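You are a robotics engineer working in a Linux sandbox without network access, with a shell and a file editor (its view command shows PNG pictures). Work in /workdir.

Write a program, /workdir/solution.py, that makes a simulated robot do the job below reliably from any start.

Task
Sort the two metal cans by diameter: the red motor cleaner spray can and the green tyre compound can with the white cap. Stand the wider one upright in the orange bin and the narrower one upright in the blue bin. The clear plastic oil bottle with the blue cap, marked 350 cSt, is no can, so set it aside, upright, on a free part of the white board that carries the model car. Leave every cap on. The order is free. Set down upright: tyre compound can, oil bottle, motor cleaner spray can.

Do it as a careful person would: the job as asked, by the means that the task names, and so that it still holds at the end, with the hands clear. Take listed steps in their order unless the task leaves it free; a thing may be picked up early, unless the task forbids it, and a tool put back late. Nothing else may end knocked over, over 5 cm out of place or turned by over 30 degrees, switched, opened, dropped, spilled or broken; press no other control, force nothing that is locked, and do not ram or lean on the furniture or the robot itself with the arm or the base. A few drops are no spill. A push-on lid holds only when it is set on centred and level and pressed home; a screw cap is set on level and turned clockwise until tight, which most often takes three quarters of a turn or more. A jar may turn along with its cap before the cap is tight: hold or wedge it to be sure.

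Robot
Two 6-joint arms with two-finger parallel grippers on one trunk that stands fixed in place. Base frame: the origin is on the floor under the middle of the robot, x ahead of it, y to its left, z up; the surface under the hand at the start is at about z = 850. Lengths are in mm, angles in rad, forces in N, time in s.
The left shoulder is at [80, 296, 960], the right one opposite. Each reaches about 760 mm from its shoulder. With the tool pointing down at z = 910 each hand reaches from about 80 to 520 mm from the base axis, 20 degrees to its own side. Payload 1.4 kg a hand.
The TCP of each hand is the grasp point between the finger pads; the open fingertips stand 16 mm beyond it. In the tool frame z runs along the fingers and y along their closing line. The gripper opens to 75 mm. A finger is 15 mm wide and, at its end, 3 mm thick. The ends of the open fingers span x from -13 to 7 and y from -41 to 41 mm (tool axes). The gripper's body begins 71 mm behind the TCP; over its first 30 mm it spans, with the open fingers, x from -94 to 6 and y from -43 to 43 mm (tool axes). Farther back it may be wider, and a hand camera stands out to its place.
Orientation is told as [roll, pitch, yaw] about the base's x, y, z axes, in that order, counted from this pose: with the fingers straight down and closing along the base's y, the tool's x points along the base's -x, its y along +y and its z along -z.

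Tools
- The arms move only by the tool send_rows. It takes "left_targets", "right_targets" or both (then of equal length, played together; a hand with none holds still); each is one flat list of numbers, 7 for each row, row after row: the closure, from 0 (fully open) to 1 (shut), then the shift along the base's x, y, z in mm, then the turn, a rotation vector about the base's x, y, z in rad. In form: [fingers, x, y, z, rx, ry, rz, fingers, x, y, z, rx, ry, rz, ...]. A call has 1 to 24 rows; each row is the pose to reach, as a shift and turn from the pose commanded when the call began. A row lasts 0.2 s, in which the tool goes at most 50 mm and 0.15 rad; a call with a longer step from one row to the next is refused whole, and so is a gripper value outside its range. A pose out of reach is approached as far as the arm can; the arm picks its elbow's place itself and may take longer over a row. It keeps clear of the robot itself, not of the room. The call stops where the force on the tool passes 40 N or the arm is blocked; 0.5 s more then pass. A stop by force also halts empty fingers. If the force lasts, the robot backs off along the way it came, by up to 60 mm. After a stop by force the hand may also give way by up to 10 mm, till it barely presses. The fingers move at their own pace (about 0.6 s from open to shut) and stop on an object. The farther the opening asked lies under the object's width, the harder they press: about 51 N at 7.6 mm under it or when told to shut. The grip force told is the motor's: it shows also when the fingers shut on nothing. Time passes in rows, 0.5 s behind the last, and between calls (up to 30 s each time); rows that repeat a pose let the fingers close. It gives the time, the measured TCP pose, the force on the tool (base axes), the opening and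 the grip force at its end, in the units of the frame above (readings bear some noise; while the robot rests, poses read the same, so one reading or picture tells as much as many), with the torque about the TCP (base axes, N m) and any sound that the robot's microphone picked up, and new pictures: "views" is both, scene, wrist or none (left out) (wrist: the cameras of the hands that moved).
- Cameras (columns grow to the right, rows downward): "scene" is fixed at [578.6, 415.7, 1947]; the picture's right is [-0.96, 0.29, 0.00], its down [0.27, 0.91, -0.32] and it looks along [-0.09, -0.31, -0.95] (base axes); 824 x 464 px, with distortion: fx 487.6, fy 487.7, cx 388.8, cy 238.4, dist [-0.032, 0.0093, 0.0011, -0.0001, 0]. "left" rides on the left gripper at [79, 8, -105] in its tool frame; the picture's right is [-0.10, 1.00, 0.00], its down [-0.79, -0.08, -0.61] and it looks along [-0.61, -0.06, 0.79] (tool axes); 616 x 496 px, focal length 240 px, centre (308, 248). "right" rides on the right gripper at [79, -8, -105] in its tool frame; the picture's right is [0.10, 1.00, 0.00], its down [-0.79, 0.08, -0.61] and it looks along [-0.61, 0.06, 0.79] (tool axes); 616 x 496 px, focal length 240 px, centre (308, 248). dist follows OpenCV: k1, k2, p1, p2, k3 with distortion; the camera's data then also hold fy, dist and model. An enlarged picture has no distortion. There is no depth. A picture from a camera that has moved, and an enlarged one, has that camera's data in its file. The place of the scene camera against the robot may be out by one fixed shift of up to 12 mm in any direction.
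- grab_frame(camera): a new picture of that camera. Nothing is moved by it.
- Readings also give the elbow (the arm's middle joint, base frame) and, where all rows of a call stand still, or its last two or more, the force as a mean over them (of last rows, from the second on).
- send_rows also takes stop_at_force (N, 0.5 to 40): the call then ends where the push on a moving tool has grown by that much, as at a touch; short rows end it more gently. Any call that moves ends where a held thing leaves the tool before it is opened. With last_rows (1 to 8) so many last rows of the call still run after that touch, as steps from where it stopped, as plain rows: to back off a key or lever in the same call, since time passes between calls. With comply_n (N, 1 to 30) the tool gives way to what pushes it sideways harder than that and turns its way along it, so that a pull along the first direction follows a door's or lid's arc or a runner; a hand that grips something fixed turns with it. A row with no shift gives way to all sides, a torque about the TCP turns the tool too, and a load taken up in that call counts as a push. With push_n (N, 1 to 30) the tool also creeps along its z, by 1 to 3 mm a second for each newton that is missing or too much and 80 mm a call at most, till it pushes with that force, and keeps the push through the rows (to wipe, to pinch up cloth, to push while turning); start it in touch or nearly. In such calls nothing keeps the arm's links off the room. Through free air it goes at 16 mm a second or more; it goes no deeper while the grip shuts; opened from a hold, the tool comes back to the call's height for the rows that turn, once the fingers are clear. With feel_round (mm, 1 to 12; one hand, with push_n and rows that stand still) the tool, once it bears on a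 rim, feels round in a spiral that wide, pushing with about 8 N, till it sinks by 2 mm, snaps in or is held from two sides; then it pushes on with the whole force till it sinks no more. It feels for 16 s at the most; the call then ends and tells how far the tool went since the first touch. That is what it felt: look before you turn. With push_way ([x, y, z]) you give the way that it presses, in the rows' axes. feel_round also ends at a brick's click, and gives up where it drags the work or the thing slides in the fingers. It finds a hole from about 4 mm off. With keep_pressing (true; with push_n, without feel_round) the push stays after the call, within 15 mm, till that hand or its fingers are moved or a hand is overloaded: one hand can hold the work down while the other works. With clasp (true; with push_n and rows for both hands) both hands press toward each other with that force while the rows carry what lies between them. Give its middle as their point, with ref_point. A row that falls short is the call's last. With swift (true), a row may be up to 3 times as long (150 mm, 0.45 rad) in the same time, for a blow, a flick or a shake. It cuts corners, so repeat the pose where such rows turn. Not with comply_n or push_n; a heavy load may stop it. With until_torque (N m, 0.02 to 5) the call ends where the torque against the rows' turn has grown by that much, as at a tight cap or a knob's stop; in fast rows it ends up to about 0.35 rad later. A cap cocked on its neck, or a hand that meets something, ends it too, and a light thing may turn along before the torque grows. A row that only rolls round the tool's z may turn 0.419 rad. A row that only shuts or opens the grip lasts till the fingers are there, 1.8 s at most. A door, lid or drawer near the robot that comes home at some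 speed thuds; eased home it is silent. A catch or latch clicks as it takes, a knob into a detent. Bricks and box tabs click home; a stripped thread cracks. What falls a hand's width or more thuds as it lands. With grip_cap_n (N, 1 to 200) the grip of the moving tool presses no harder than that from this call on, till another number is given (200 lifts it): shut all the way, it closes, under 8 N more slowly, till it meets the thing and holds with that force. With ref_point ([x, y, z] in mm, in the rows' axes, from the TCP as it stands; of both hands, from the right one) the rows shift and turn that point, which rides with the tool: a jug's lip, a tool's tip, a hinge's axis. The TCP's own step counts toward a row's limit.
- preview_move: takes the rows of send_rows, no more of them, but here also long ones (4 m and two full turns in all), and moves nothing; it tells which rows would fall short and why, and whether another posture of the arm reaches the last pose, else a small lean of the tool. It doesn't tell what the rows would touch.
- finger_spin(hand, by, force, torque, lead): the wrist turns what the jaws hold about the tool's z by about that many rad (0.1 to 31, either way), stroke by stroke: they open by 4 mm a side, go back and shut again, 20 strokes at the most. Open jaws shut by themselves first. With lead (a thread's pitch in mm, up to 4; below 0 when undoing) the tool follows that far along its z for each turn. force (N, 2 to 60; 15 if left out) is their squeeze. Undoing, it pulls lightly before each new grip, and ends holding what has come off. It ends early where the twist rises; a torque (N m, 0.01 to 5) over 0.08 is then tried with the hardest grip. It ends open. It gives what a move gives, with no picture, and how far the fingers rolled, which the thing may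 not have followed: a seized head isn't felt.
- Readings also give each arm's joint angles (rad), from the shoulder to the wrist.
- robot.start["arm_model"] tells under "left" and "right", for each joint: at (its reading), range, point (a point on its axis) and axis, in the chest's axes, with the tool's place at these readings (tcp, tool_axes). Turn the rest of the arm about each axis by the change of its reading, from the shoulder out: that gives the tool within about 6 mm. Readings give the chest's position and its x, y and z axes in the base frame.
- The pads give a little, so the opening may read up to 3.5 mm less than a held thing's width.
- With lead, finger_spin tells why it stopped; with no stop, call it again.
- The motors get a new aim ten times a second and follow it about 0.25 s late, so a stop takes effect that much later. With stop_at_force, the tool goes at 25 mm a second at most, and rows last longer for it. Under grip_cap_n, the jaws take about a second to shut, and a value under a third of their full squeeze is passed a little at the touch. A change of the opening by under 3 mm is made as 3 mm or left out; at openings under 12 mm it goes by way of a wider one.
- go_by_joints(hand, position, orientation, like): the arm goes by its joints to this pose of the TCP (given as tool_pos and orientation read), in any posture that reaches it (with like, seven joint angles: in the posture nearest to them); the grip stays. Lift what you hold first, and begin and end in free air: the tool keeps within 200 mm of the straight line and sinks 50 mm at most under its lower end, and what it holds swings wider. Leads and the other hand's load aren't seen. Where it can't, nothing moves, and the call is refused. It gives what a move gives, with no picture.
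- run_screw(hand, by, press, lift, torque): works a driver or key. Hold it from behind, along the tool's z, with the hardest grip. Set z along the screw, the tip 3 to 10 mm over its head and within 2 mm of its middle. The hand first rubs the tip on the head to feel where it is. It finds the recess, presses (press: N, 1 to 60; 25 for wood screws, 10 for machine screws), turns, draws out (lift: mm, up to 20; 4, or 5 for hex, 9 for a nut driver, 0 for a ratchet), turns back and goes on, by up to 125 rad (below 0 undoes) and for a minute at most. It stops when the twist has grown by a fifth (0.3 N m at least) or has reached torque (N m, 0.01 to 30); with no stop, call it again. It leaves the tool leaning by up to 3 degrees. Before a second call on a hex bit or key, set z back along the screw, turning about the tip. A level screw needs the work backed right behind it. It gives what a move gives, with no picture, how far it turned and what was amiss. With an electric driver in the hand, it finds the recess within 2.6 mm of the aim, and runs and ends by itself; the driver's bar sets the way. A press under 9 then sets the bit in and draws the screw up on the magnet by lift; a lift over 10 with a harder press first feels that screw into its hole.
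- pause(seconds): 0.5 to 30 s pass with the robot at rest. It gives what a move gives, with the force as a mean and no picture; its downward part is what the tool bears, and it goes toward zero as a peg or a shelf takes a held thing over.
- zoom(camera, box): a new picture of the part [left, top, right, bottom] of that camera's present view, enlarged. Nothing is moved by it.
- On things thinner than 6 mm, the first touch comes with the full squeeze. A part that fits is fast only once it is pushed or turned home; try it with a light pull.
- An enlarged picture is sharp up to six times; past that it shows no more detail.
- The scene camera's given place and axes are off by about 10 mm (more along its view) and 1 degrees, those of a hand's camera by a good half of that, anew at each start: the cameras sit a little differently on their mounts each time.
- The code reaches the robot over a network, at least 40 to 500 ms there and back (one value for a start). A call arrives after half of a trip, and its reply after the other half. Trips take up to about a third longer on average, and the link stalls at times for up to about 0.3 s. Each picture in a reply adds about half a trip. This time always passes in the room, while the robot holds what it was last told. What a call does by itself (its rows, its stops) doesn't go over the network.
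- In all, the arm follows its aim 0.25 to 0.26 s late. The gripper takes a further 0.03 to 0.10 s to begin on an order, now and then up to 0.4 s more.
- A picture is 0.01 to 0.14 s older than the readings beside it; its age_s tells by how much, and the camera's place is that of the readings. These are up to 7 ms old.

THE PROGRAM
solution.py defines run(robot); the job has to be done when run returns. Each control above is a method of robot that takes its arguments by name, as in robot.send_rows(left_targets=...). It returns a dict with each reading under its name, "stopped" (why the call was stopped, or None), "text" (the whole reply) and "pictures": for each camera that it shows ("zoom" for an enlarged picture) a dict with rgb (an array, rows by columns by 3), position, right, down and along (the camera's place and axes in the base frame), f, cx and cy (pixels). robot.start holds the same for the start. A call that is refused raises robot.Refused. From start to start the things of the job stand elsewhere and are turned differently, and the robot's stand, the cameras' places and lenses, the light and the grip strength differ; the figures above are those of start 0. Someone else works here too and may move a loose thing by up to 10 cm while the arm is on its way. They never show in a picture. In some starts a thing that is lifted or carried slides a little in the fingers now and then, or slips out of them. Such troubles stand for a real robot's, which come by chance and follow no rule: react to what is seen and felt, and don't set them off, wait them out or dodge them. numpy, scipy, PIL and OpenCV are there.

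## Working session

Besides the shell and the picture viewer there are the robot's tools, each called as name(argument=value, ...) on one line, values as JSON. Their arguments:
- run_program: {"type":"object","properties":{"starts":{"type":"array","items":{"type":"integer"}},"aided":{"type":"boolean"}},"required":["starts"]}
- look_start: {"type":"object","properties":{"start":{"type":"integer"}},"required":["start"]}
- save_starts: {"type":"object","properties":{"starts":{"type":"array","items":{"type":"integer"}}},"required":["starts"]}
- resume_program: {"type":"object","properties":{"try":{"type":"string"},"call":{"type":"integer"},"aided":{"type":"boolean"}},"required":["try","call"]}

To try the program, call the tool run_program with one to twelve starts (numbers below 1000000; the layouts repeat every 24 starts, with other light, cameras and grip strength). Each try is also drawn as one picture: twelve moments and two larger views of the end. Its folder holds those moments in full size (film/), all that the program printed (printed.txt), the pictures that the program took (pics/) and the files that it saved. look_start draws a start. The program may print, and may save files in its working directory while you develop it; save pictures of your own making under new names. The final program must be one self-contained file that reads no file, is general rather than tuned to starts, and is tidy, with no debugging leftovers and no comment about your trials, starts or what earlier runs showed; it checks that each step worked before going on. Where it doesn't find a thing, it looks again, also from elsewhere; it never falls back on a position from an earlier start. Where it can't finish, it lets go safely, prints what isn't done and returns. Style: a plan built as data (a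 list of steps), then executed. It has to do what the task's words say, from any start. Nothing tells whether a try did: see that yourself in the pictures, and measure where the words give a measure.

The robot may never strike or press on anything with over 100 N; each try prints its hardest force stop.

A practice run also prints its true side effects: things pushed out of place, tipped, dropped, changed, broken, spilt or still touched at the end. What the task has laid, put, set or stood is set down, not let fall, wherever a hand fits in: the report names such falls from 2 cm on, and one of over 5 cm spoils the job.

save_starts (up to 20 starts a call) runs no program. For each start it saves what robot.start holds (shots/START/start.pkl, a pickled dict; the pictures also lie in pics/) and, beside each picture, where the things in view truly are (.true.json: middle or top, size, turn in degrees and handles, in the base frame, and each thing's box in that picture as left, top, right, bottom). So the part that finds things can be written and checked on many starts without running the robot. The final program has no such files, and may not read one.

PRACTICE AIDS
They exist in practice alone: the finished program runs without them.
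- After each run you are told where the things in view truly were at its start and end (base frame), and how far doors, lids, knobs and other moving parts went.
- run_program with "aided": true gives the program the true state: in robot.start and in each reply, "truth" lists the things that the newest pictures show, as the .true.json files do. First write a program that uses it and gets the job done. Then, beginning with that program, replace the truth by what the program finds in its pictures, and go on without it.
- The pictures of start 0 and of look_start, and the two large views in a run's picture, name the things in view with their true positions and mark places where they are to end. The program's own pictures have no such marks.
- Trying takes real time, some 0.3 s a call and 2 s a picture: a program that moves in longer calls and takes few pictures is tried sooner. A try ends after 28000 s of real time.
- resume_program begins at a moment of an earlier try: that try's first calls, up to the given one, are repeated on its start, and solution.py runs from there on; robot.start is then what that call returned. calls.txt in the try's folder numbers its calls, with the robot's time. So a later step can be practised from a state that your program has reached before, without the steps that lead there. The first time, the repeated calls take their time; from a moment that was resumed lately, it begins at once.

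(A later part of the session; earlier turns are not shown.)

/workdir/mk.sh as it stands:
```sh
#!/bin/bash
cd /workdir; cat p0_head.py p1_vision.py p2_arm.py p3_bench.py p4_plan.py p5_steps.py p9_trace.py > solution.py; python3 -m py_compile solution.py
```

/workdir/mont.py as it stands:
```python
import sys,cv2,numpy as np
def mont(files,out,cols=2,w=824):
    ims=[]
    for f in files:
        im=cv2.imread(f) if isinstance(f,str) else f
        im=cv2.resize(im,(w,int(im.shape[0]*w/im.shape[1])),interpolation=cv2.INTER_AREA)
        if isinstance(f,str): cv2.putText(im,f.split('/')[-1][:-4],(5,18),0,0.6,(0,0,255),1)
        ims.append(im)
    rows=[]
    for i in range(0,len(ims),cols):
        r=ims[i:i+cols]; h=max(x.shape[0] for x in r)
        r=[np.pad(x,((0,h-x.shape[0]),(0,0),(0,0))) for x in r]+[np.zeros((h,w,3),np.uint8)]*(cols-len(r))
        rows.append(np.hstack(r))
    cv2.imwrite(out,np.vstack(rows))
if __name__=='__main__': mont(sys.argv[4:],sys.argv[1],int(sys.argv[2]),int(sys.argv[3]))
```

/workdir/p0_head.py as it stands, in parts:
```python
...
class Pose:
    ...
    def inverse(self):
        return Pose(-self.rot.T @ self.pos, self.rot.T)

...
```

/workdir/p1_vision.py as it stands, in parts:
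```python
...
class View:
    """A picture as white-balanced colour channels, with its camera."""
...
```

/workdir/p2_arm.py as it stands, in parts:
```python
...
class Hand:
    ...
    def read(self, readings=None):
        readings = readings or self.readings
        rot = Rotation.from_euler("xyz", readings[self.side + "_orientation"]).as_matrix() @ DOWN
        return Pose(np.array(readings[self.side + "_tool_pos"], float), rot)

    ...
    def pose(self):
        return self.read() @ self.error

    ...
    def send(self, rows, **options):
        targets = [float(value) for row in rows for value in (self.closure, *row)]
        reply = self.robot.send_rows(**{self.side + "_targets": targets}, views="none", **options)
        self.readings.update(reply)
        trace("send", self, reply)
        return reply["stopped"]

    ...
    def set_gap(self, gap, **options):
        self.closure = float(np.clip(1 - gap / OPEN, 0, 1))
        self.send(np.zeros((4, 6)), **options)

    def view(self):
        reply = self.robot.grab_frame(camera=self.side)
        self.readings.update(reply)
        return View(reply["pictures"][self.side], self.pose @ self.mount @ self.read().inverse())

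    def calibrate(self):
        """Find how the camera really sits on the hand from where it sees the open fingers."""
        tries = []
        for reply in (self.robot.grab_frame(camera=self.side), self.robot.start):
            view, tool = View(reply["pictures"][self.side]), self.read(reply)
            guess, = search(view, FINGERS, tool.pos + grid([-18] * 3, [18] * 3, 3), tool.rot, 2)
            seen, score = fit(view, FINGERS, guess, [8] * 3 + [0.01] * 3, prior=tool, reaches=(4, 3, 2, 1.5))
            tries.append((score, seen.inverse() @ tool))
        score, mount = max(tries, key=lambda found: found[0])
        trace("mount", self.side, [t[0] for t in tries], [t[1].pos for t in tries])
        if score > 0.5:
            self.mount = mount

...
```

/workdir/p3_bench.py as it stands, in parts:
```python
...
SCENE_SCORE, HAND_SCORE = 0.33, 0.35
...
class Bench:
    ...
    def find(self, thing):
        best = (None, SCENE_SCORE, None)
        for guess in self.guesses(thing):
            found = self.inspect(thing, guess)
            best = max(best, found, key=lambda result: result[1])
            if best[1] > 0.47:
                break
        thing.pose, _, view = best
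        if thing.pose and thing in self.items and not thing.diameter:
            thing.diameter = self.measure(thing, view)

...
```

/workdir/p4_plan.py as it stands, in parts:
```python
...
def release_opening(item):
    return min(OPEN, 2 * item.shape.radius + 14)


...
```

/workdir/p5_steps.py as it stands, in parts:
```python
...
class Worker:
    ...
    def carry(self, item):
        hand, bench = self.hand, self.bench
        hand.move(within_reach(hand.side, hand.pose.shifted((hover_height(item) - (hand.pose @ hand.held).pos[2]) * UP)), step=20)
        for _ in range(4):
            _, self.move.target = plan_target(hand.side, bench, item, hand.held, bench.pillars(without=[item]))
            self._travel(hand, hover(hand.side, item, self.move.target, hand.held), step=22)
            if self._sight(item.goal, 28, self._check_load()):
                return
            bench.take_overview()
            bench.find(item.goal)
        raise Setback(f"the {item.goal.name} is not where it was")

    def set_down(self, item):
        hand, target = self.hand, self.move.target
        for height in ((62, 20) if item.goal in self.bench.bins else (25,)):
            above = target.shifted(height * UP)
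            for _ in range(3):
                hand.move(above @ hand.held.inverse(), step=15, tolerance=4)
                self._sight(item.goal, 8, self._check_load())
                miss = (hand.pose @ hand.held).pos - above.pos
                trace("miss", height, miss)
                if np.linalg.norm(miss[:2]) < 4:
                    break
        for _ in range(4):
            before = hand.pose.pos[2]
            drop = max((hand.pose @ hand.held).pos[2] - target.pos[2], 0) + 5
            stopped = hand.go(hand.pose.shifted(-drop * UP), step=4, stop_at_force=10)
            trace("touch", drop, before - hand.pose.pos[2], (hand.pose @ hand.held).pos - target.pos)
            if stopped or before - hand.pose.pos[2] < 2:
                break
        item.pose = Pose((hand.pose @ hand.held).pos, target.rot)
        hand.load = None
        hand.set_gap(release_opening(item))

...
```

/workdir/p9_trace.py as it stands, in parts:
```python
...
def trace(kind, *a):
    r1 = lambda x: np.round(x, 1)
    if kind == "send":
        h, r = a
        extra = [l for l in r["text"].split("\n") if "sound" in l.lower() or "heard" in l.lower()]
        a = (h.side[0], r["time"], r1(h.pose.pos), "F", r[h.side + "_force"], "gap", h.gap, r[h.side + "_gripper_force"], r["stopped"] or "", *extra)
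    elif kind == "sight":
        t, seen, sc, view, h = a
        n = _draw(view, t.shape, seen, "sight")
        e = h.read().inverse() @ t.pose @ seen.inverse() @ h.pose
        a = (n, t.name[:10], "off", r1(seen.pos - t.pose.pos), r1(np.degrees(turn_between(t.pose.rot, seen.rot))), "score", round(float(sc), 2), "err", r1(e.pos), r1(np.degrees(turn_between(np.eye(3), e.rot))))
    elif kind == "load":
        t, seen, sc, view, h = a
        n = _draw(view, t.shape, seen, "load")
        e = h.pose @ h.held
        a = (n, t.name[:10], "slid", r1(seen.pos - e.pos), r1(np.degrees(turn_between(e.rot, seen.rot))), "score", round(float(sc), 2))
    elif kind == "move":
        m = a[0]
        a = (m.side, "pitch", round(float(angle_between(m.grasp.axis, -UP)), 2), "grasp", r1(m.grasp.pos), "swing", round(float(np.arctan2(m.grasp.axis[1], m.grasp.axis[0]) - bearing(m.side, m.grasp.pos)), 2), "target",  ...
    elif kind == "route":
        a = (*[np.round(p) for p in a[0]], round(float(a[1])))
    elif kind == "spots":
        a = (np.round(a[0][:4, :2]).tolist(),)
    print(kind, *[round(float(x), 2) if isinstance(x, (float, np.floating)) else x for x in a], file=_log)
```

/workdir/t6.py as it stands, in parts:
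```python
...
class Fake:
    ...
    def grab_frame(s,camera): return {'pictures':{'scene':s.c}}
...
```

```bash
cd /workdir; python3 - <<'E'
s=open('p2_arm.py').read()
s=s.replace('''        for reply in (self.robot.grab_frame(camera=self.side), self.robot.start):
            view, tool = View(reply["pictures"][self.side]), self.read(reply)
''','''        start = self.robot.start
        for reply, tool in ((self.robot.grab_frame(camera=self.side), self.read()), (start, self.read(start))):
            view = View(reply["pictures"][self.side])
''')
s=s.replace('''        reply = self.robot.grab_frame(camera=self.side)
        self.readings.update(reply)
        return View(reply["pictures"][self.side], self.pose @ self.mount @ self.read().inverse())
''','''        picture = self.robot.grab_frame(camera=self.side)["pictures"][self.side]
        return View(picture, self.pose @ self.mount @ self.read().inverse())
''')
open('p2_arm.py','w').write(s)
E
./mk.sh
```

```text
(no output)
```

run_program(starts=[0])

```text
start 0: the program ran to its end; ended at 186 s after 170 calls; force stops 0; side effects: none; picture: runs/008_start0/film.png
truly, at the start (base frame, mm): tyre compound can middle [527.0, -30.0, 897.0], turned -90.0 degrees; parts bin middle [376.0, -71.0, 875.0], turned 170.0 degrees; damper oil bottle middle [482.0, 118.0, 905.0], turned -22.0 degrees; set-up board middle [808.0, 150.0, 860.0], turned -90.0 degrees; motor cleaner can middle [436.0, 276.0, 939.0], turned 75.0 degrees; parts bin middle [412.0, 442.0, 875.0], turned 19.0 degrees; spray button middle [436.0, 276.0, 1037.0], slid to -0.0 (shut 0.0, open 3.0); oil bottle cap middle [482.0, 118.0, 955.0], turned -22.0 degrees; dusting brush middle [638.0, -344.0, 858.0], turned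 -20.0 degrees; spur gear middle [660.0, -204.0, 859.0], turned -90.0 degrees; parts tray middle [660.0, -180.0, 863.0], turned -90.0 degrees; dauber cap middle [526.0, -30.0, 907.0], turned -90.0 degrees; spur gear middle [660.0, -154.0, 859.0], turned -90.0 degrees; rear axle middle [649.0, 142.0, 904.0], turned to 0.0 degrees (shut 0.0, open 360.0); wheel hub middle [649.0, 104.0, 904.0], turned to 0.0 degrees (shut 0.0, open 360.0); sponge middle [750.0, -450.0, 869.0]
truly, at the end (base frame, mm): tyre compound can middle [383.0, -69.0, 899.0], turned -117.0 degrees; parts bin middle [379.0, -69.0, 875.0], turned 170.0 degrees; damper oil bottle middle [633.0, 263.0, 922.0], turned 3.0 degrees; set-up board middle [808.0, 150.0, 860.0], turned -90.0 degrees; motor cleaner can middle [423.0, 444.0, 943.0], turned 98.0 degrees; parts bin middle [417.0, 443.0, 875.0], turned 19.0 degrees; spray button middle [423.0, 444.0, 1041.0], slid to -0.0 (shut 0.0, open 3.0)
truly, parts that move: spray button slides from 0 (shut) to 3 (open) mm: -0 at the start, -0 to -0 on the way, -0 at the end; rear axle turns from 0 (shut) to 360 (open) degrees: 0 at the start, 0 to 0 on the way, 0 at the end; wheel hub turns from 0 (shut) to 360 (open) degrees: 0 at the start, 0 to 0 on the way, 0 at the end; tyres drawer slides from 0 (shut) to 380 (open) mm: 0 at the start, 0 to 0 on the way, 0 at the end; pinion gear turns from 0 (shut) to 360 (open) degrees: -0 at the start, -0 to -0 on the way, -0 at the end; lap timer start key slides from 0 (shut) to 1 (open) mm: -0 at the start, -0 to -0 on the way, -0 at the end
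Done: motor cleaner spray can (68 mm) to the orange bin.
Done: tyre compound can (52 mm) to the blue bin.
Done: oil bottle (40 mm) to the white board.
```

View /workdir/runs/008_start0/film.png

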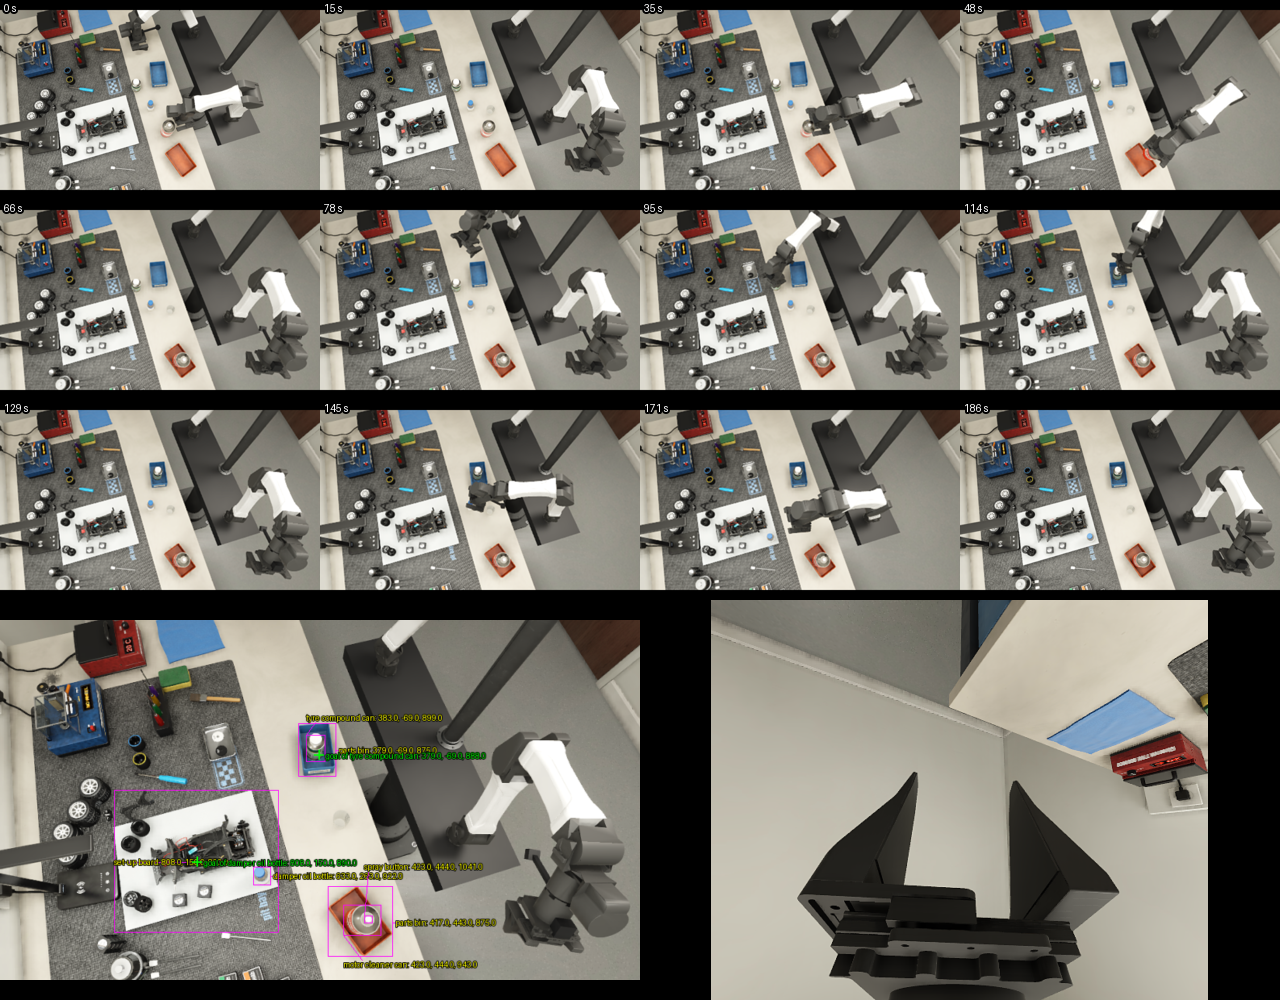

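```bash
cd /workdir; grep -v '^inspect\|^spots\|^board' runs/008_start0/trace.txt | cut -c1-150 | head -120
```

```text
send l 1.4 [293.  245.2 978.7] F [1.1, 1.2, -1.9] gap 75.1 0.1 
send l 3.7 [ 284.3  244.7 1094.8] F [2.0, -2.5, 4.1] gap 75.1 0.1 
send l 7.1 [ 169.3  536.8 1129.2] F [0.4, 0.4, -1.1] gap 75.1 0.1 
mount left [np.float64(0.9229477176814999), np.float64(0.900232082123987)] [array([ 0.04, -1.72,  1.59]), array([ 0.76, -1.77,  1.64])]
send r 9.3 [ 391.1 -297.3  977.9] F [-2.4, -0.4, -2.9] gap 75.1 0.1 
send r 11.5 [ 383.7 -298.7 1095.6] F [2.8, 0.0, 3.6] gap 75.1 0.2 
send r 14.5 [ 170.4 -540.3 1130.5] F [0.4, 2.2, -3.7] gap 75.1 0.1 
mount right [np.float64(0.9234786258494696), np.float64(0.9026812848601999)] [array([-5.38, -3.97,  5.05]), array([-4.45, -3.45,  4.54])]
plate 0.56 [ 2.77 -8.84 24.78]
step approach motor cleaner spray can
move left pitch 0.65 grasp [433.9 266.5 971.9] swing -0.01 target [412.5 435.3 853. ] cost 0.0
route [ 169.  537. 1130.] [ 356.  274. 1130.] [ 356.  274. 1076.] 25
send l 29.0 [ 352.3  280.  1127.7] F [-1.1, 1.2, -3.1] gap 75.1 0.1 
send l 30.2 [ 360.8  272.6 1078.5] F [2.1, 0.2, 3.7] gap 75.1 0.1 
sight 1 motor clea off [ 1.  -3.8 -2.9] [-1.9  0.2  0.2] score 0.62 err [-0.6 -3.6 -3.2] [-1.3 -0.   1.3]
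step grasp motor cleaner spray can
send l 32.5 [ 381.2  269.8 1044.9] F [-0.4, -0.7, 2.4] gap 75.1 0.0 
sight 2 motor clea off [0.4 2.5 0.4] [-0.2 -0.1  0.1] score 0.64 err [-0.4 -6.8 -2.8] [-1.5  0.1  1.5]
miss 85 [-1.93 -5.02 -4.67]
send l 33.8 [ 382.8  271.1 1038.3] F [2.1, -1.8, 3.5] gap 75.1 0.0 
sight 3 motor clea off [0.1 0.1 0.9] [-0.1 -0.1  0. ] score 0.65 err [-0.1 -7.1 -2.1] [-1.5  0.2  1.6]
miss 85 [ 1.11 -0.73  1.94]
send l 35.5 [ 403.8  269.9 1011.2] F [1.0, -0.4, 2.2] gap 75.1 0.2 
sight 4 motor clea off [ 0.3  1.  -0. ] [0.1 0.1 0. ] score 0.65 err [ 0.3 -7.9 -2.3] [-1.4  0.1  1.5]
miss 50 [ 0.73 -0.42  0.2 ]
send l 37.0 [419.4 268.3 993.3] F [-1.4, 0.5, 1.3] gap 75.1 0.1 
sight 5 motor clea off [-0.   1.1  0.3] [ 0.1 -0.1  0. ] score 0.64 err [ 0.3 -8.7 -1.9] [-1.4  0.1  1.5]
miss 25 [-1.36 -0.55 -0.41]
send l 38.5 [434.1 266.3 972.4] F [-1.0, 0.6, 1.6] gap 75.1 0.0 
sight 6 motor clea off [0.3 1.  0.5] [ 0.1 -0.2  0. ] score 0.65 err [ 0.5 -9.5 -1.4] [-1.3  0.3  1.4]
miss 0 [-0.31 -1.01  0.33]
send l 40.4 [434.2 266.  971.6] F [-2.0, 0.5, 0.9] gap 65.1 51.6 
step lift motor cleaner spray can
load 7 motor clea slid [-0. -0.  0.] [-0.1 -0.   0. ] score 0.62
send l 42.1 [421.9 265.9 978. ] F [-5.7, 0.6, -6.9] gap 65.1 50.9 
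send l 43.3 [431.6 264.7 991.1] F [-6.3, 1.7, -7.0] gap 65.1 50.6 
load 8 motor clea slid [ 0.1 -0.6  0. ] [-0.1  0.  -0. ] score 0.65
step carry motor cleaner spray can
send l 45.3 [ 435.5  264.9 1063.2] F [-4.7, 0.6, -8.4] gap 65.1 51.1 
route [ 436.  265. 1063.] [ 371.  419. 1063.] [ 371.  419. 1060.] 25
send l 47.7 [ 375.9  414.4 1063. ] F [0.2, -0.8, -5.9] gap 65.1 50.9 
send l 48.7 [ 369.   418.8 1060.4] F [1.3, -1.1, -0.7] gap 65.1 50.4 
load 9 motor clea slid [-0.6 -0.3 -0.5] [0.1 0.2 0. ] score 0.52
sight 10 orange bin off [ 6.8 -6.5 -1.8] [ 0.1  0.1 -2.5] score 0.57 err [ 2.9 -2.8 -5.6] [-2.7  0.2 -0.7]
step set_down motor cleaner spray can
send l 51.0 [ 407.9  435.3 1035.4] F [-6.1, -1.3, -7.8] gap 65.1 51.5 
send l 52.0 [ 414.5  435.4 1037.6] F [-3.9, -1.2, -6.8] gap 65.1 51.1 
load 11 motor clea slid [-0.1  0.2  0.1] [0.1 0.1 0. ] score 0.59
sight 12 orange bin off [-1.1 -0.   0.4] [ 0.2  0.2 -0.3] score 0.58 err [ 2.5 -2.3 -4.9] [-2.7  0.1 -1.1]
miss 62 [2.51 0.17 0.27]
send l 53.8 [414.4 436.1 994.7] F [5.1, 2.2, -0.9] gap 65.1 51.1 
load 13 motor clea slid [ 0.  -0.1 -0.4] [-0.2 -0.1  0. ] score 0.58
sight 14 orange bin off [-0.   1.   0.2] [-0.2  0.5  0.2] score 0.55 err [ 3.9 -3.3 -5.6] [-2.6 -0.4 -0.9]
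miss 20 [ 1.29 -1.18 -0.89]
send l 56.4 [415.8 435.7 978. ] F [3.4, 2.4, 1.9] gap 65.1 50.7 
touch 24.11 16.49 [6.99 1.16 2.67]
send l 57.5 [418.9 437.4 977.2] F [3.5, 1.0, 4.0] gap 65.1 50.9 
touch 7.67 0.76 [12.6   4.06  2.02]
send l 59.2 [421.8 438.5 978. ] F [3.4, 1.6, 1.8] gap 75.1 0.1 
step withdraw motor cleaner spray can
send l 60.8 [401.7 429.7 999.8] F [1.5, 1.5, -1.7] gap 75.1 0.1 
send l 62.4 [ 360.   416.3 1053.8] F [0.3, -1.1, -2.9] gap 75.1 0.0 
route [ 360.  416. 1130.] [ 170.  540. 1130.] [ 170.  540. 1130.] 25
send l 63.8 [ 359.   415.6 1133.9] F [-2.2, -1.5, -4.3] gap 75.1 0.0 
send l 66.2 [ 171.6  538.7 1130.8] F [-0.1, -2.0, -3.7] gap 75.1 0.1 
step confirm motor cleaner spray can
step approach tyre compound can
move right pitch 0.62 grasp [526.1 -39.7 904.4] swing -0.05 target [374.9 -80.4 852.3] cost 3.0
route [ 170. -541. 1132.] [ 437.  -86. 1132.] [ 459.  -73. 1010.] 25
send r 78.2 [ 437.4  -85.9 1134.2] F [3.2, 2.3, 4.4] gap 75.1 0.2 
send r 79.8 [ 459.1  -72.7 1006.7] F [4.3, 2.6, 2.2] gap 75.1 0.1 
sight 15 tyre compo off [-1.7 22.2 10. ] [ 2.5 -0.8  0.3] score 0.57 err [  7.7 -15.2   3.5] [ 1.6  1.9 -0.8]
step grasp tyre compound can
send r 81.9 [483.  -62.9 980.5] F [3.9, 1.2, 3.8] gap 75.1 0.1 
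send r 82.9 [481.9 -62.2 972.1] F [3.6, 1.9, 2.3] gap 75.1 0.1 
sight 16 tyre compo off [0.3 0.  0.5] [-0.1 -0.3  0. ] score 0.61 err [  7.7 -15.5   3.8] [ 1.4  2.1 -0.7]
miss 85 [ 1.21 -0.64  1.38]
send r 84.5 [495.5 -54.6 941.5] F [-5.3, -3.5, -2.0] gap 75.1 0.2 
send r 85.6 [501.1 -50.9 944.6] F [0.9, 1.0, 0.8] gap 75.1 0.1 
sight 17 tyre compo off [ 0.3 -1.1  0.7] [-0.3 -0.3  0. ] score 0.65 err [  7.7 -15.    4.5] [ 1.1  2.3 -0.5]
miss 50 [-1.11  1.56  2.05]
send r 87.1 [512.4 -46.2 927.2] F [-1.2, 0.1, 0.9] gap 75.1 0.1 
sight 18 tyre compo off [ 1.5 -2.2 -0.2] [-0.1  0.1 -0. ] score 0.68 err [  7.9 -12.5   4.1] [ 1.   2.2 -0.5]
miss 25 [-0.73  2.81 -2.79]
send r 88.4 [513.4 -43.3 925.2] F [-9.2, -5.5, -0.9] gap 75.1 0.0 
sight 19 tyre compo off [ 0.3 -0.6 -0.4] [-0.1  0.1 -0. ] score 0.68 err [  7.8 -11.9   3.8] [ 1.   2.1 -0.4]
miss 25 [-1.64  2.96  0.16]
send r 89.7 [514.7 -45.5 924.6] F [-5.0, -2.4, -2.5] gap 75.1 0.1 
sight 20 tyre compo off [ 0.2 -0.1  0.2] [-0.  -0.1  0. ] score 0.68 err [  7.9 -11.8   3.9] [ 1.   2.1 -0.4]
miss 25 [-1.16 -0.11  1.22]
send r 91.2 [523.4 -40.5 902.7] F [-9.2, -5.4, -1.2] gap 75.1 0.0 
sight 21 tyre compo off [ 0.5  0.2 -0.5] [ 0.   0.2 -0. ] score 0.67 err [  8.2 -11.6   3.1] [ 1.1  2.  -0.5]
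miss 0 [ 3.53  0.8  -1.03]
send r 93.2 [524.9 -39.7 903.9] F [-1.7, -0.4, 0.3] gap 51.3 51.5 
step lift tyre compound can
load 22 tyre compo slid [-0.2 -0.1  0.6] [ 0.1 -0.3  0. ] score 0.63
send r 94.9 [527.1 -41.3 924. ] F [-8.1, -3.9, -2.9] gap 51.3 50.6 
load 23 tyre compo slid [ 0.2 -0.1  0.6] [ 0.1 -0.2 -0. ] score 0.66
step carry tyre compound can
send r 96.8 [528.7 -42.1 991.4] F [-5.4, -3.4, -4.5] gap 51.3 51.0 
route [524. -45. 991.] [329. -80. 991.] [329. -80. 990.] 25
send r 99.5 [332.6 -77.4 987.7] F [1.4, -1.5, -0.4] gap 51.3 51.2 
send r 100.5 [328.1 -80.8 989.6] F [1.5, -0.1, -2.1] gap 51.3 51.5 
load 24 tyre compo slid [-0.6  0.6 -0.8] [-0.1 -0.1  0. ] score 0.65
sight 25 blue bin off [-12.4   8.2  -6. ] [0.9 1.4 1.6] score 0.61 err [ -2.  -16.7   3.2] [2.6 0.6 0.4]
step set_down tyre compound can
send r 102.7 [370.8 -83.9 970.2] F [-3.1, -3.7, -2.8] gap 51.3 51.4 
send r 103.7 [375.1 -80.1 966.5] F [-0.1, 0.4, -1.8] gap 51.3 51.2 
load 26 tyre compo slid [ 2.   0.1 -2.2] [-0.1  2.9 -0. ] score 0.66
sight 27 blue bin off [ 3.2 -1.5  0.3] [ 0.2  0.3 -0.1] score 0.56 err [  1.4 -14.7   1.7] [2.7 0.3 0.2]
miss 62 [-1.51  2.11 -3.52]
send r 105.5 [372.3 -79.  927. ] F [2.2, 2.2, -0.4] gap 51.3 51.0 
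load 28 tyre compo slid [-0.4  0.  -0.4] [0.2 0.5 0. ] score 0.57
sight 29 blue bin off [-0.7  1.7  0.4] [ 0.4 -0.4  0.5] score 0.49 err [  0.5 -15.8   2.6] [3.3 0.8 0.4]
miss 20 [ 2.    0.06 -1.37]
send r 107.9 [373.8 -79.8 908.9] F [-0.5, -0.8, 1.1] gap 51.3 51.3 
touch 23.63 17.71 [2.96 0.76 0.96]
send r 109.1 [376.4 -78.2 909.1] F [-0.1, 0.3, 4.0] gap 51.3 51.3 
touch 5.96 -0.13 [6.11 2.71 1.14]
send r 110.9 [376.7 -78.6 909.4] F [-0.4, 0.2, -0.5] gap 66.2 0.1 
```

```bash
cd /workdir; grep -v '^inspect\|^spots\|^board' runs/008_start0/trace.txt | cut -c1-130 | tail -n +121 | grep -v '^miss'; grep '^inspect\|^spots\|^board' runs/008_start0/trace.txt | cut -c1-130 | tail -22; cd runs/008_start0; python3 ../../mont.py ../../v/a.png 4 400 fit006* fit010* fit013* fit014* fit021* fit025* fit029* fit03[0-9]_s* fit04[0-9]_s* | tail -1; ls
```

```text
step withdraw tyre compound can
send r 112.5 [356.2 -80.8 924.7] F [-0.8, -0.6, -2.8] gap 66.2 0.1 
send r 113.7 [356.6 -79.2 936.8] F [-0.5, -0.1, -2.3] gap 66.2 0.0 
send r 115.3 [321.3 -79.1 993.6] F [1.8, -0.3, -2.6] gap 66.2 0.1 
route [ 321.  -79. 1130.] [ 316. -313. 1130.] [ 170. -540. 1130.] [ 170. -540. 1130.] 25
send r 116.9 [ 322.1  -79.3 1135.8] F [-3.6, -5.5, -7.4] gap 66.2 0.1 
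send r 119.1 [ 313.5 -313.5 1131.4] F [1.5, 2.0, 2.2] gap 66.2 0.0 
send r 121.5 [ 171.4 -535.7 1126.4] F [0.5, 2.6, -3.9] gap 66.2 0.1 
send r 122.5 [ 170.1 -541.4 1129.9] F [0.8, 2.8, -5.8] gap 66.2 0.1 
step confirm tyre compound can
step approach oil bottle
move left pitch 0.66 grasp [482.1 109.9 912.6] swing 0.02 target [634.9 253.  867.3] cost 0.4
route [ 172.  539. 1133.] [ 409.  141. 1133.] [ 409.  141. 1016.] 25
send l 137.5 [ 406.4  145.  1132. ] F [-3.0, 1.3, -2.1] gap 62.9 0.1 
send l 139.2 [ 411.2  140.1 1013.1] F [4.2, -1.9, 2.2] gap 62.9 0.1 
sight 30 oil bottle off [-6.8  6.5 -0.9] [-0.3  1.3  0.2] score 0.68 err [-0.7 -8.  -1.7] [-3.1 -1.4 -0.3]
step grasp oil bottle
send l 141.2 [432.8 128.8 986.3] F [-0.2, -0.7, 2.1] gap 62.9 0.1 
send l 142.2 [434.7 129.9 979.4] F [0.0, -0.3, 1.1] gap 62.9 0.1 
sight 31 oil bottle off [-0.9  3.1  0.7] [-0.2  0.2  0.1] score 0.76 err [ -1.7 -10.9   0.2] [-3.3 -1.5 -0.1]
send l 143.9 [450.5 124.1 947.9] F [-5.4, 1.7, -1.5] gap 62.9 0.1 
send l 144.9 [455.9 121.9 950.1] F [-1.9, 1.4, -1.3] gap 62.9 0.1 
sight 32 oil bottle off [-0.8  0.1  0.4] [-0.3  0.1  0. ] score 0.68 err [ -2.2 -11.1   1. ] [-3.5 -1.5  0.1]
send l 146.4 [467.3 116.4 934.3] F [-4.4, 1.0, -0.8] gap 62.9 0.0 
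sight 33 oil bottle off [-0.5 -0.8 -0.6] [-0.   0.5  0. ] score 0.66 err [ -2.  -10.5   0.3] [-3.7 -1.9  0.3]
send l 147.9 [481.3 110.3 913.5] F [-7.1, 2.1, -1.0] gap 62.9 0.0 
sight 34 oil bottle off [-1.6  0.3 -0.1] [ 0.2  0.5 -0. ] score 0.69 err [ -2.8 -10.1   0.8] [-3.7 -2.5  0.3]
send l 149.7 [484.  108.2 915.3] F [-2.2, 1.3, 0.7] gap 35.9 50.7 
step lift oil bottle
load 35 oil bottle slid [-0.  -0.1  0. ] [-0.2  0.1 -0. ] score 0.63
send l 151.5 [484.7 108.7 932.4] F [1.8, -1.6, -0.8] gap 35.9 51.2 
load 36 oil bottle slid [-0.2 -0.1  0.2] [-0.1 -0.1  0. ] score 0.63
step carry oil bottle
send l 153.4 [486.4 108.7 996.5] F [4.8, -1.6, -0.4] gap 35.9 50.4 
route [ 486.  109. 1002.] [ 593.  256. 1002.] [ 593.  256. 1002.] 23
send l 154.4 [ 485.7  109.1 1002.1] F [-1.6, 0.2, -3.5] gap 35.9 50.5 
send l 157.1 [ 591.   253.2 1013.6] F [-13.4, -0.1, -6.9] gap 35.9 50.6 
send l 158.1 [ 593.2  256.9 1001.4] F [-11.4, 0.1, -5.0] gap 35.9 50.3 
load 37 oil bottle slid [ 0.2 -0.4 -0.3] [-0.2 -0.  -0. ] score 0.62
sight 38 white boar off [ 1.7  3.5 10.3] [ 0.3 -0.7  0.2] score 0.59 err [  1.4 -11.8   7.8] [-3.3 -1.8  0.2]
step set_down oil bottle
send l 160.2 [636.8 252.4 958.9] F [-6.7, 1.3, -2.2] gap 35.9 50.6 
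load 39 oil bottle slid [ 0.   0.1 -0.1] [ 0.1 -0.   0. ] score 0.65
sight 40 white boar off [ 6.3 -0.8 -2.6] [ 0.  -2.1 -0.3] score 0.64 err [ -1.7 -12.4  -0.9] [-3.3  0.2 -0.2]
send l 161.6 [636.5 252.4 939. ] F [6.6, 0.1, -0.6] gap 35.9 50.7 
send l 162.8 [638.6 252.9 957.8] F [2.4, 0.0, -1.8] gap 35.9 50.8 
load 41 oil bottle slid [-0.1 -0.1  0.2] [ 0.2  0.1 -0. ] score 0.61
sight 42 white boar off [ 0.5 -0.7  0.9] [-0.1 -0.1 -0.1] score 0.54 err [ -1.1 -12.4  -1. ] [-3.4  0.4 -0.3]
send l 164.3 [635.5 253.2 953.5] F [4.1, -0.2, 0.4] gap 35.9 51.2 stopped in row 3 (left hand): the force on the tool changed by a
touch 30.6 4.0 [-2.69  1.25 21.64]
send l 165.9 [635.5 253.3 953.3] F [-0.5, -0.2, -0.2] gap 50.8 0.1 
step withdraw oil bottle
send l 167.6 [620.5 255.  979.4] F [8.3, 0.7, 1.0] gap 50.8 0.2 
send l 169.2 [ 573.   256.8 1031.4] F [8.0, 0.0, 2.1] gap 50.8 0.0 
route [ 503.  263. 1130.] [ 170.  540. 1130.] [ 170.  540. 1130.] 25
send l 170.8 [ 504.2  261.8 1135.3] F [-1.3, -0.6, -2.4] gap 50.8 0.1 
send l 174.2 [ 167.3  539.4 1132.3] F [1.2, -0.4, 1.4] gap 50.8 0.0 
step confirm oil bottle
inspect blue bin [ 639.5  -503.59  850.  ] [-0.  0.  1.] 0.2
inspect blue bin [ 693.46 -595.53  850.  ] [ 0. -0.  1.] 0.19
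inspect blue bin [648.42  26.75 849.98] [-0.  0.  1.] 0.3
board [810.22 141.06 850.87] 0.84
spots [[644.0, 232.0], [640.0, 34.0], [635.0, 253.0], [665.0, 241.0]]
inspect motor cleaner spray can [419.37 437.98 854.93] [ 0.01 -0.01  1.  ] 0.71
inspect tyre compound can [383.04 -77.12 853.79] [-0.01 -0.01  1.  ] 0.48
inspect oil bottle [631.36 258.26 888.88] [ 0. -0.  1.] 0.73
inspect orange bin [418.14 436.63 850.74] [-0.03  0.01  1.  ] 0.37
inspect orange bin [503.07 468.11 850.02] [0.01 0.   1.  ] 0.23
inspect orange bin [503.41 467.32 850.01] [0.01 0.   1.  ] 0.24
inspect orange bin [326.72 413.64 849.99] [-0. -0.  1.] 0.12
inspect orange bin [490.02 506.42 849.98] [0.01 0.   1.  ] 0.2
inspect orange bin [324.36 420.35 849.99] [-0. -0.  1.] 0.1
inspect blue bin [378.26 -78.8  848.71] [-0.  0.  1.] 0.47
inspect blue bin [674.52 245.56 850.  ] [-0.  0.  1.] 0.26
inspect blue bin [641.96 -71.67 849.98] [-0. -0.  1.] 0.21
inspect blue bin [709.02 245.48 850.  ] [-0.  0.  1.] 0.19
inspect blue bin [378.3  -78.33 849.68] [-0.  0.  1.] 0.46
inspect blue bin [ 639.52 -503.68  850.  ] [-0. -0.  1.] 0.2
board [810.2  141.03 850.86] 0.84
spots [[644.0, 232.0], [640.0, 34.0], [635.0, 253.0], [665.0, 241.0]]
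calls.txt
film
film.png
fit001_sight.jpg
fit002_sight.jpg
fit003_sight.jpg
fit004_sight.jpg
fit005_sight.jpg
fit006_sight.jpg
fit007_load.jpg
fit008_load.jpg
fit009_load.jpg
fit010_sight.jpg
fit011_load.jpg
fit012_sight.jpg
fit013_load.jpg
fit014_sight.jpg
fit015_sight.jpg
fit016_sight.jpg
fit017_sight.jpg
fit018_sight.jpg
fit019_sight.jpg
fit020_sight.jpg
fit021_sight.jpg
fit022_load.jpg
fit023_load.jpg
fit024_load.jpg
fit025_sight.jpg
fit026_load.jpg
fit027_sight.jpg
fit028_load.jpg
fit029_sight.jpg
fit030_sight.jpg
fit031_sight.jpg
fit032_sight.jpg
fit033_sight.jpg
fit034_sight.jpg
fit035_load.jpg
fit036_load.jpg
fit037_load.jpg
fit038_sight.jpg
fit039_load.jpg
fit040_sight.jpg
fit041_load.jpg
fit042_sight.jpg
pics
printed.txt
solution.py
trace.txt
```

View /workdir/v/a.png

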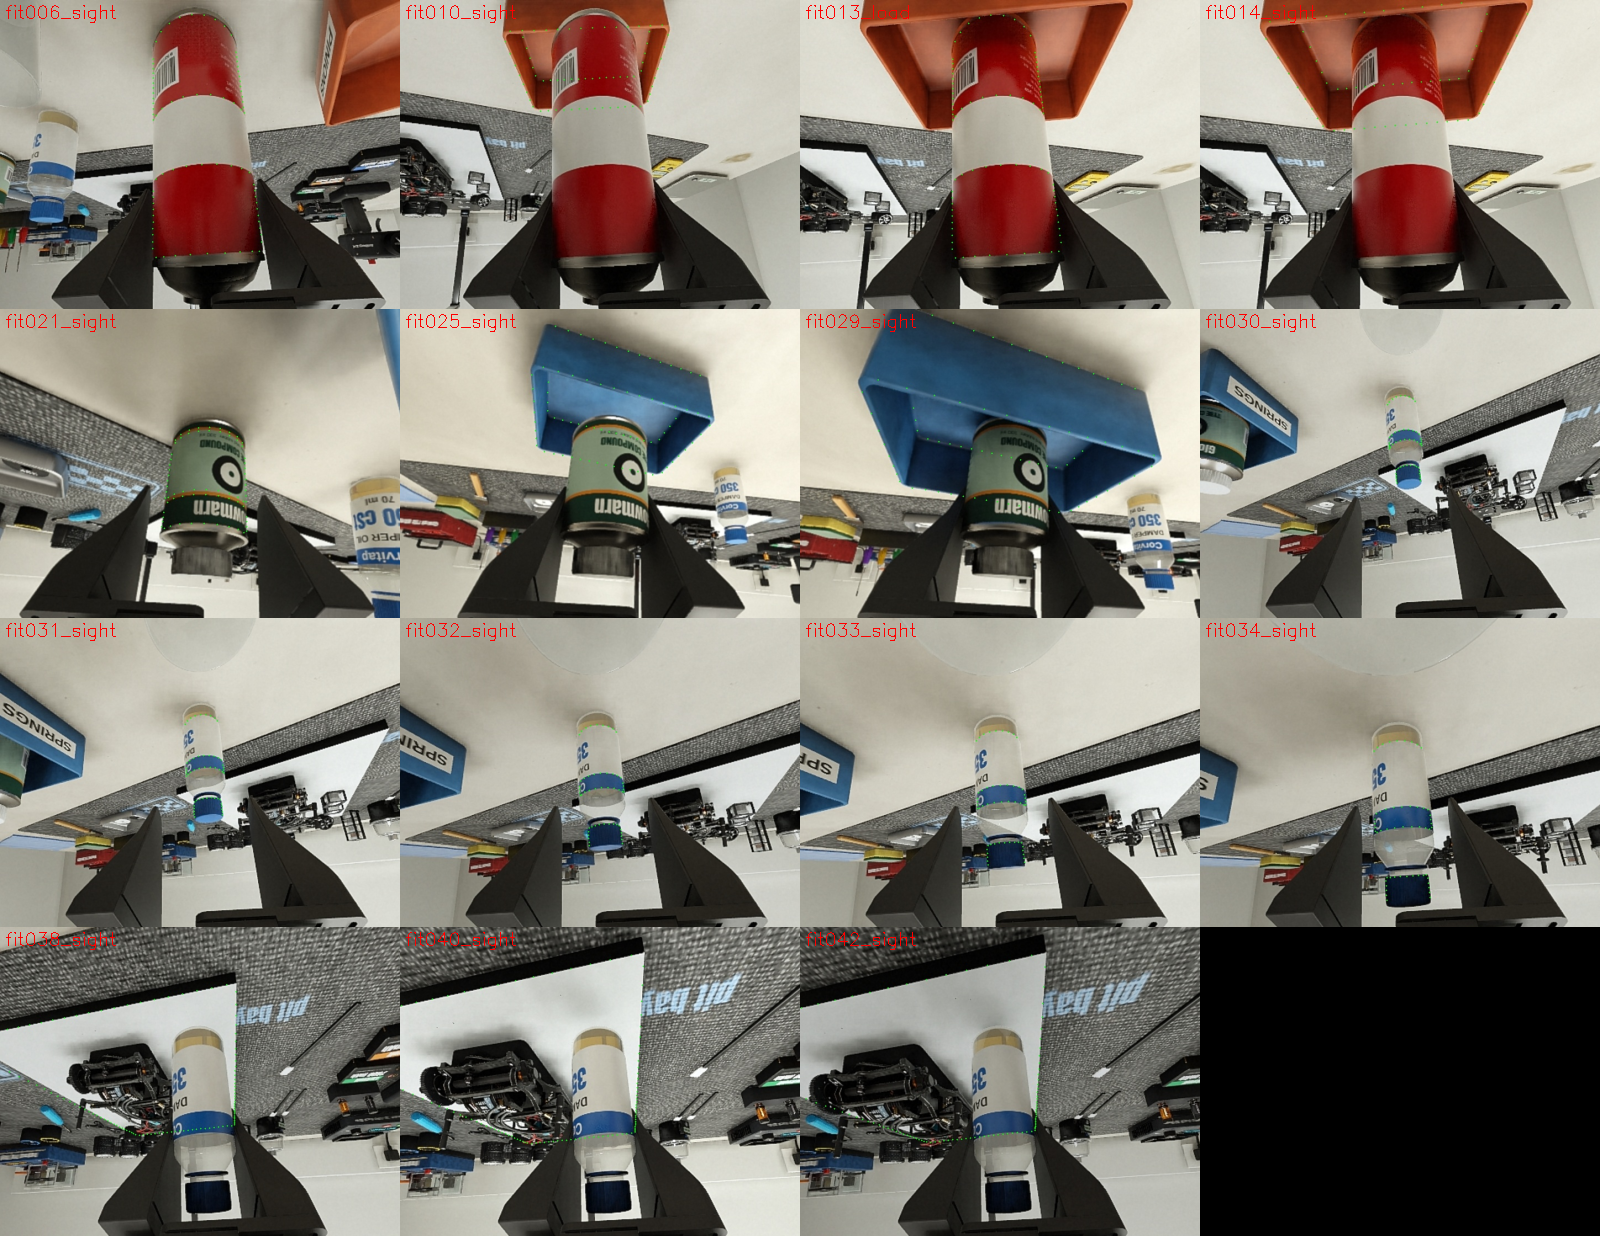

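```bash
cd /workdir; sed -n '138,156p' runs/008_start0/calls.txt | cut -c1-400; ls runs/008_start0/pics | tail -5; ls runs/008_start0/film
```

```text
138 153.4 s send_rows
139 154.4 s send_rows
140 157.1 s send_rows
141 158.1 s send_rows
142 158.2 s grab_frame
143 160.2 s send_rows
144 160.4 s grab_frame
145 161.6 s send_rows
146 162.8 s send_rows
147 162.9 s grab_frame
148 164.3 s send_rows
149 165.9 s send_rows
150 167.6 s send_rows
151 169.2 s send_rows
152 170.8 s send_rows
153 174.2 s send_rows
154 174.3 s grab_frame
155 174.8 s zoom
156 175.0 s zoom
193_zoom.png
195_zoom.json
195_zoom.png
196_zoom.json
196_zoom.png
00_0s.png
01_15s.png
02_35s.png
03_48s.png
04_66s.png
05_78s.png
06_95s.png
07_114s.png
08_129s.png
09_145s.png
10_171s.png
11_186s.png
```

```bash
cd /workdir; cat > probe_touch.py <<'E'
import numpy as np
def run(robot):
    S='left'; NAME='damper oil bottle'
    def go(d,n=2,tag='',views='none',**o):
        rows=[]
        for i in range(n): rows+=[1.0,*(np.array(d,float)*(i+1)/n),0,0,0]
        r=robot.send_rows(**{S+'_targets':[float(x) for x in rows]},views=views,**o)
        t=[(x['centre'],x.get('tilt')) for x in r.get('truth',[]) if x['name']==NAME] if views!='none' else ''
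        print(tag,d,r['time'],r[S+'_tool_pos'],r[S+'_orientation'],r[S+'_force'],r['stopped'] or '',t)
        return r
    go([0,0,0],2,'still',views='wrist')
    r=go([0,0,0],8,'push',views='wrist',push_n=2,push_way=[0,0,-1]); print(r['text'][-500:])
    go([0,0,0],8,'push',views='wrist',push_n=2,push_way=[0,0,-1])
    go([0,0,0],2,'still',views='wrist')
    go([0,0,45],3,'up',views='wrist')
    go([0,0,0],2,'still')
    for i in range(16): go([0,0,-4],1,'dn',views='wrist' if i%4==3 else 'none')
E
cp solution.py keep.py; cp probe_touch.py solution.py
```

```text
(no output)
```

resume_program(try="runs/008_start0", call=147, aided=true)

```text
start 0: the program ran to its end; ended at 185 s after 22 calls; force stops 0; side effects: oil is still touched; picture: runs/009_start0/film.png
truly, at the start (base frame, mm): tyre compound can middle [527.0, -30.0, 897.0], turned -90.0 degrees; parts bin middle [376.0, -71.0, 875.0], turned 170.0 degrees; damper oil bottle middle [482.0, 118.0, 905.0], turned -22.0 degrees; set-up board middle [808.0, 150.0, 860.0], turned -90.0 degrees; motor cleaner can middle [436.0, 276.0, 939.0], turned 75.0 degrees; parts bin middle [412.0, 442.0, 875.0], turned 19.0 degrees; spray button middle [436.0, 276.0, 1037.0], slid to -0.0 (shut 0.0, open 3.0); oil bottle cap middle [482.0, 118.0, 955.0], turned -22.0 degrees; dusting brush middle [638.0, -344.0, 858.0], turned -20.0 degrees; spur gear middle [660.0, -204.0, 859.0], turned -90.0 degrees; parts tray middle [660.0, -180.0, 863.0], turned -90.0 degrees; dauber cap middle [526.0, -30.0, 907.0], turned -90.0 degrees; spur gear middle [660.0, -154.0, 859.0], turned -90.0 degrees; rear axle middle [649.0, 142.0, 904.0], turned to 0.0 degrees (shut 0.0, open 360.0); wheel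 hub middle [649.0, 104.0, 904.0], turned to 0.0 degrees (shut 0.0, open 360.0); sponge middle [750.0, -450.0, 869.0]
truly, at the end (base frame, mm): tyre compound can middle [383.0, -69.0, 899.0], turned -117.0 degrees; parts bin middle [379.0, -69.0, 875.0], turned 170.0 degrees; damper oil bottle middle [639.0, 262.0, 922.0], turned -2.0 degrees; set-up board middle [808.0, 150.0, 860.0], turned -90.0 degrees; motor cleaner can middle [423.0, 444.0, 943.0], turned 98.0 degrees; parts bin middle [417.0, 443.0, 875.0], turned 19.0 degrees; oil bottle cap middle [637.0, 262.0, 973.0], turned -2.0 degrees; plus battery plug middle [722.0, 185.0, 913.0], turned -69.0 degrees; rear axle middle [649.0, 142.0, 904.0], turned to 0.0 degrees (shut 0.0, open 360.0); plus battery lead middle [753.0, 178.0, 914.0]; minus battery lead middle [751.0, 169.0, 903.0]; pinion gear middle [671.0, 117.0, 907.0], turned to -0.0 degrees (shut 0.0, open 360.0); car stand middle [740.0, 156.0, 877.0], turned -90.0 degrees; model car chassis middle [773.0, 150.0, 918.0], turned -90.0 degrees; gear grease lid middle [792.0, 256.0, 884.0], turned -87.0 degrees; wheel hub middle [649.0, 104.0, 904.0], turned to 0.0 degrees (shut 0.0, open 360.0)
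truly, parts that move: spray button slides from 0 (shut) to 3 (open) mm: -0 at the start, -0 to -0 on the way, -0 at the end; rear axle turns from 0 (shut) to 360 (open) degrees: 0 at the start, 0 to 0 on the way, 0 at the end; wheel hub turns from 0 (shut) to 360 (open) degrees: 0 at the start, 0 to 0 on the way, 0 at the end; tyres drawer slides from 0 (shut) to 380 (open) mm: 0 at the start, 0 to 0 on the way, 0 at the end; pinion gear turns from 0 (shut) to 360 (open) degrees: -0 at the start, -0 to -0 on the way, -0 at the end
935.6] [-0.044, -0.675, -0.096] [-0.2, 1.0, -0.7]  [([634.0, 262.0, 924.0], 2)]
t_tool_pos: [183.5, -533.7, 1134.1]
right_orientation: [0.059, -0.721, -1.138]
right_force: [1.1, 0.7, -0.1]
right_mean force: [0.24, 0.3, -0.08]
right_wrist_torque: [0.01, 0.03, -0.07]
right_finger_gap: 66.2
right_gripper_force: 0.0
right_joint angles: [-1.115, -0.361, 0.0, 1.602, 1.18, 1.527, 0.017]
right_elbow: [28.1, -234.0, 1206.8]
left joints allow a turn about the tool's z of: [1.92, -2.094]
chest position: [-0.0, 0.1, 960.1]
chest axes: [[1.0, 0.0, 0.0], [0.0, 1.0, 0.0], [0.0, 0.0, 1.0]]
push [0, 0, 0] 168.5 [640.7, 264.9, 933.6] [-0.044, -0.698, -0.096] [7.4, 0.0, 3.0]  [([636.0, 262.0, 923.0], 4)]
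still [0, 0, 0] 169.6 [640.7, 264.9, 933.6] [-0.042, -0.698, -0.096] [7.3, 0.8, 2.6]  [([636.0, 262.0, 923.0], 4)]
up [0, 0, 45] 170.9 [640.5, 265.3, 982.3] [-0.042, -0.714, -0.096] [-0.8, -0.2, -0.9]  [([636.0, 262.0, 972.0], 5)]
still [0, 0, 0] 172.0 [640.5, 265.1, 982.2] [-0.042, -0.714, -0.096] [-6.2, 0.6, -2.2]  
dn [0, 0, -4] 172.8 [640.3, 264.8, 980.9] [-0.042, -0.712, -0.098] [7.6, 0.8, 3.5]  
dn [0, 0, -4] 173.7 [639.6, 265.0, 973.0] [-0.042, -0.701, -0.096] [7.4, -0.2, 2.4]  
dn [0, 0, -4] 174.5 [638.6, 265.6, 966.5] [-0.044, -0.695, -0.096] [2.3, -0.5, 0.3]  
dn [0, 0, -4] 175.3 [639.3, 265.7, 961.3] [-0.044, -0.693, -0.096] [-0.3, -0.2, 1.1]  [([635.0, 262.0, 951.0], 3)]
dn [0, 0, -4] 176.2 [638.8, 265.1, 954.6] [-0.044, -0.689, -0.096] [3.6, 0.2, 1.1]  
dn [0, 0, -4] 177.0 [639.8, 265.4, 951.8] [-0.044, -0.691, -0.096] [3.7, -0.1, 1.2]  
dn [0, 0, -4] 177.8 [639.0, 264.9, 946.0] [-0.044, -0.688, -0.096] [-1.1, -0.6, -0.1]  
dn [0, 0, -4] 178.6 [639.2, 265.7, 940.8] [-0.043, -0.686, -0.096] [6.7, -0.8, 0.6]  [([634.0, 262.0, 930.0], 3)]
dn [0, 0, -4] 179.5 [639.2, 265.2, 935.1] [-0.043, -0.684, -0.096] [3.3, -0.3, -0.9]  
dn [0, 0, -4] 180.3 [639.8, 264.9, 933.5] [-0.044, -0.688, -0.096] [5.9, -0.6, 0.4]  
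dn [0, 0, -4] 181.1 [639.8, 265.0, 933.3] [-0.043, -0.691, -0.097] [7.9, -0.9, 3.3]  
dn [0, 0, -4] 181.9 [639.6, 264.7, 933.2] [-0.042, -0.698, -0.098] [7.4, -0.5, 4.5]  [([635.0, 262.0, 923.0], 4)]
dn [0, 0, -4] 182.8 [639.9, 264.9, 933.0] [-0.042, -0.703, -0.097] [6.4, -0.6, 6.1]  
dn [0, 0, -4] 183.6 [639.8, 265.6, 932.8] [-0.042, -0.71, -0.098] [4.9, 0.6, 5.5]  
dn [0, 0, -4] 184.4 [641.6, 264.9, 932.4] [-0.04, -0.721, -0.099] [4.9, -0.5, 5.7]  
dn [0, 0, -4] 185.2 [644.0, 264.9, 932.5] [-0.04, -0.731, -0.099] [3.5, 0.2, 7.1]  [([639.0, 262.0, 922.0], 3)]
```

```bash
cd /workdir; head -5 runs/009_start0/printed.txt | cut -c1-250
```

```text
still [0, 0, 0] 164.0 [639.6, 265.2, 955.9] [-0.046, -0.672, -0.095] [3.2, 0.5, -1.4]  [([635.0, 262.0, 944.0], 2)]
push [0, 0, 0] 166.3 [639.2, 265.0, 935.6] [-0.044, -0.675, -0.096] [-0.2, 1.0, -0.7]  [([634.0, 262.0, 924.0], 2)]
t_tool_pos: [183.5, -533.7, 1134.1]
right_orientation: [0.059, -0.721, -1.138]
right_force: [1.1, 0.7, -0.1]
```

```bash
cd /workdir; python3 - <<'E'
s=open('p5_steps.py').read()
old=s[s.index("        for _ in range(4):\n            before = hand.pose.pos[2]"):s.index("        hand.load = None\n        hand.set_gap(release_opening(item))")]
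new='''        for _ in range(5):
            before = hand.pose.pos[2]
            hand.send(np.zeros((7, 6)), push_n=2, push_way=[0, 0, -1])
            trace("touch", before - hand.pose.pos[2], (hand.pose @ hand.held).pos - target.pos)
            if before - hand.pose.pos[2] < 6:
                break
        item.pose = Pose(np.r_[(hand.pose @ hand.held).pos[:2], target.pos[2]], target.rot)
'''
s=s.replace(old,new)
open('p5_steps.py','w').write(s)
s=open('p3_bench.py').read()
s=s.replace('''            if best[1] > 0.47:
                break
''','''            stayed = guess is thing.pose and np.linalg.norm(found[0].pos - guess.pos) < 10
            if best[1] > (SCENE_SCORE if stayed else 0.47):
                break
''')
open('p3_bench.py','w').write(s)
s=open('p9_trace.py').read()
s=s.replace('''    elif kind == "spots":''','''    elif kind == "mount":
        a = (a[0], np.round(a[1], 2), r1(a[2][0]), r1(a[2][1]))
    elif kind == "spots":''')
open('p9_trace.py','w').write(s)
E
./mk.sh
```

```text
(no output)
```

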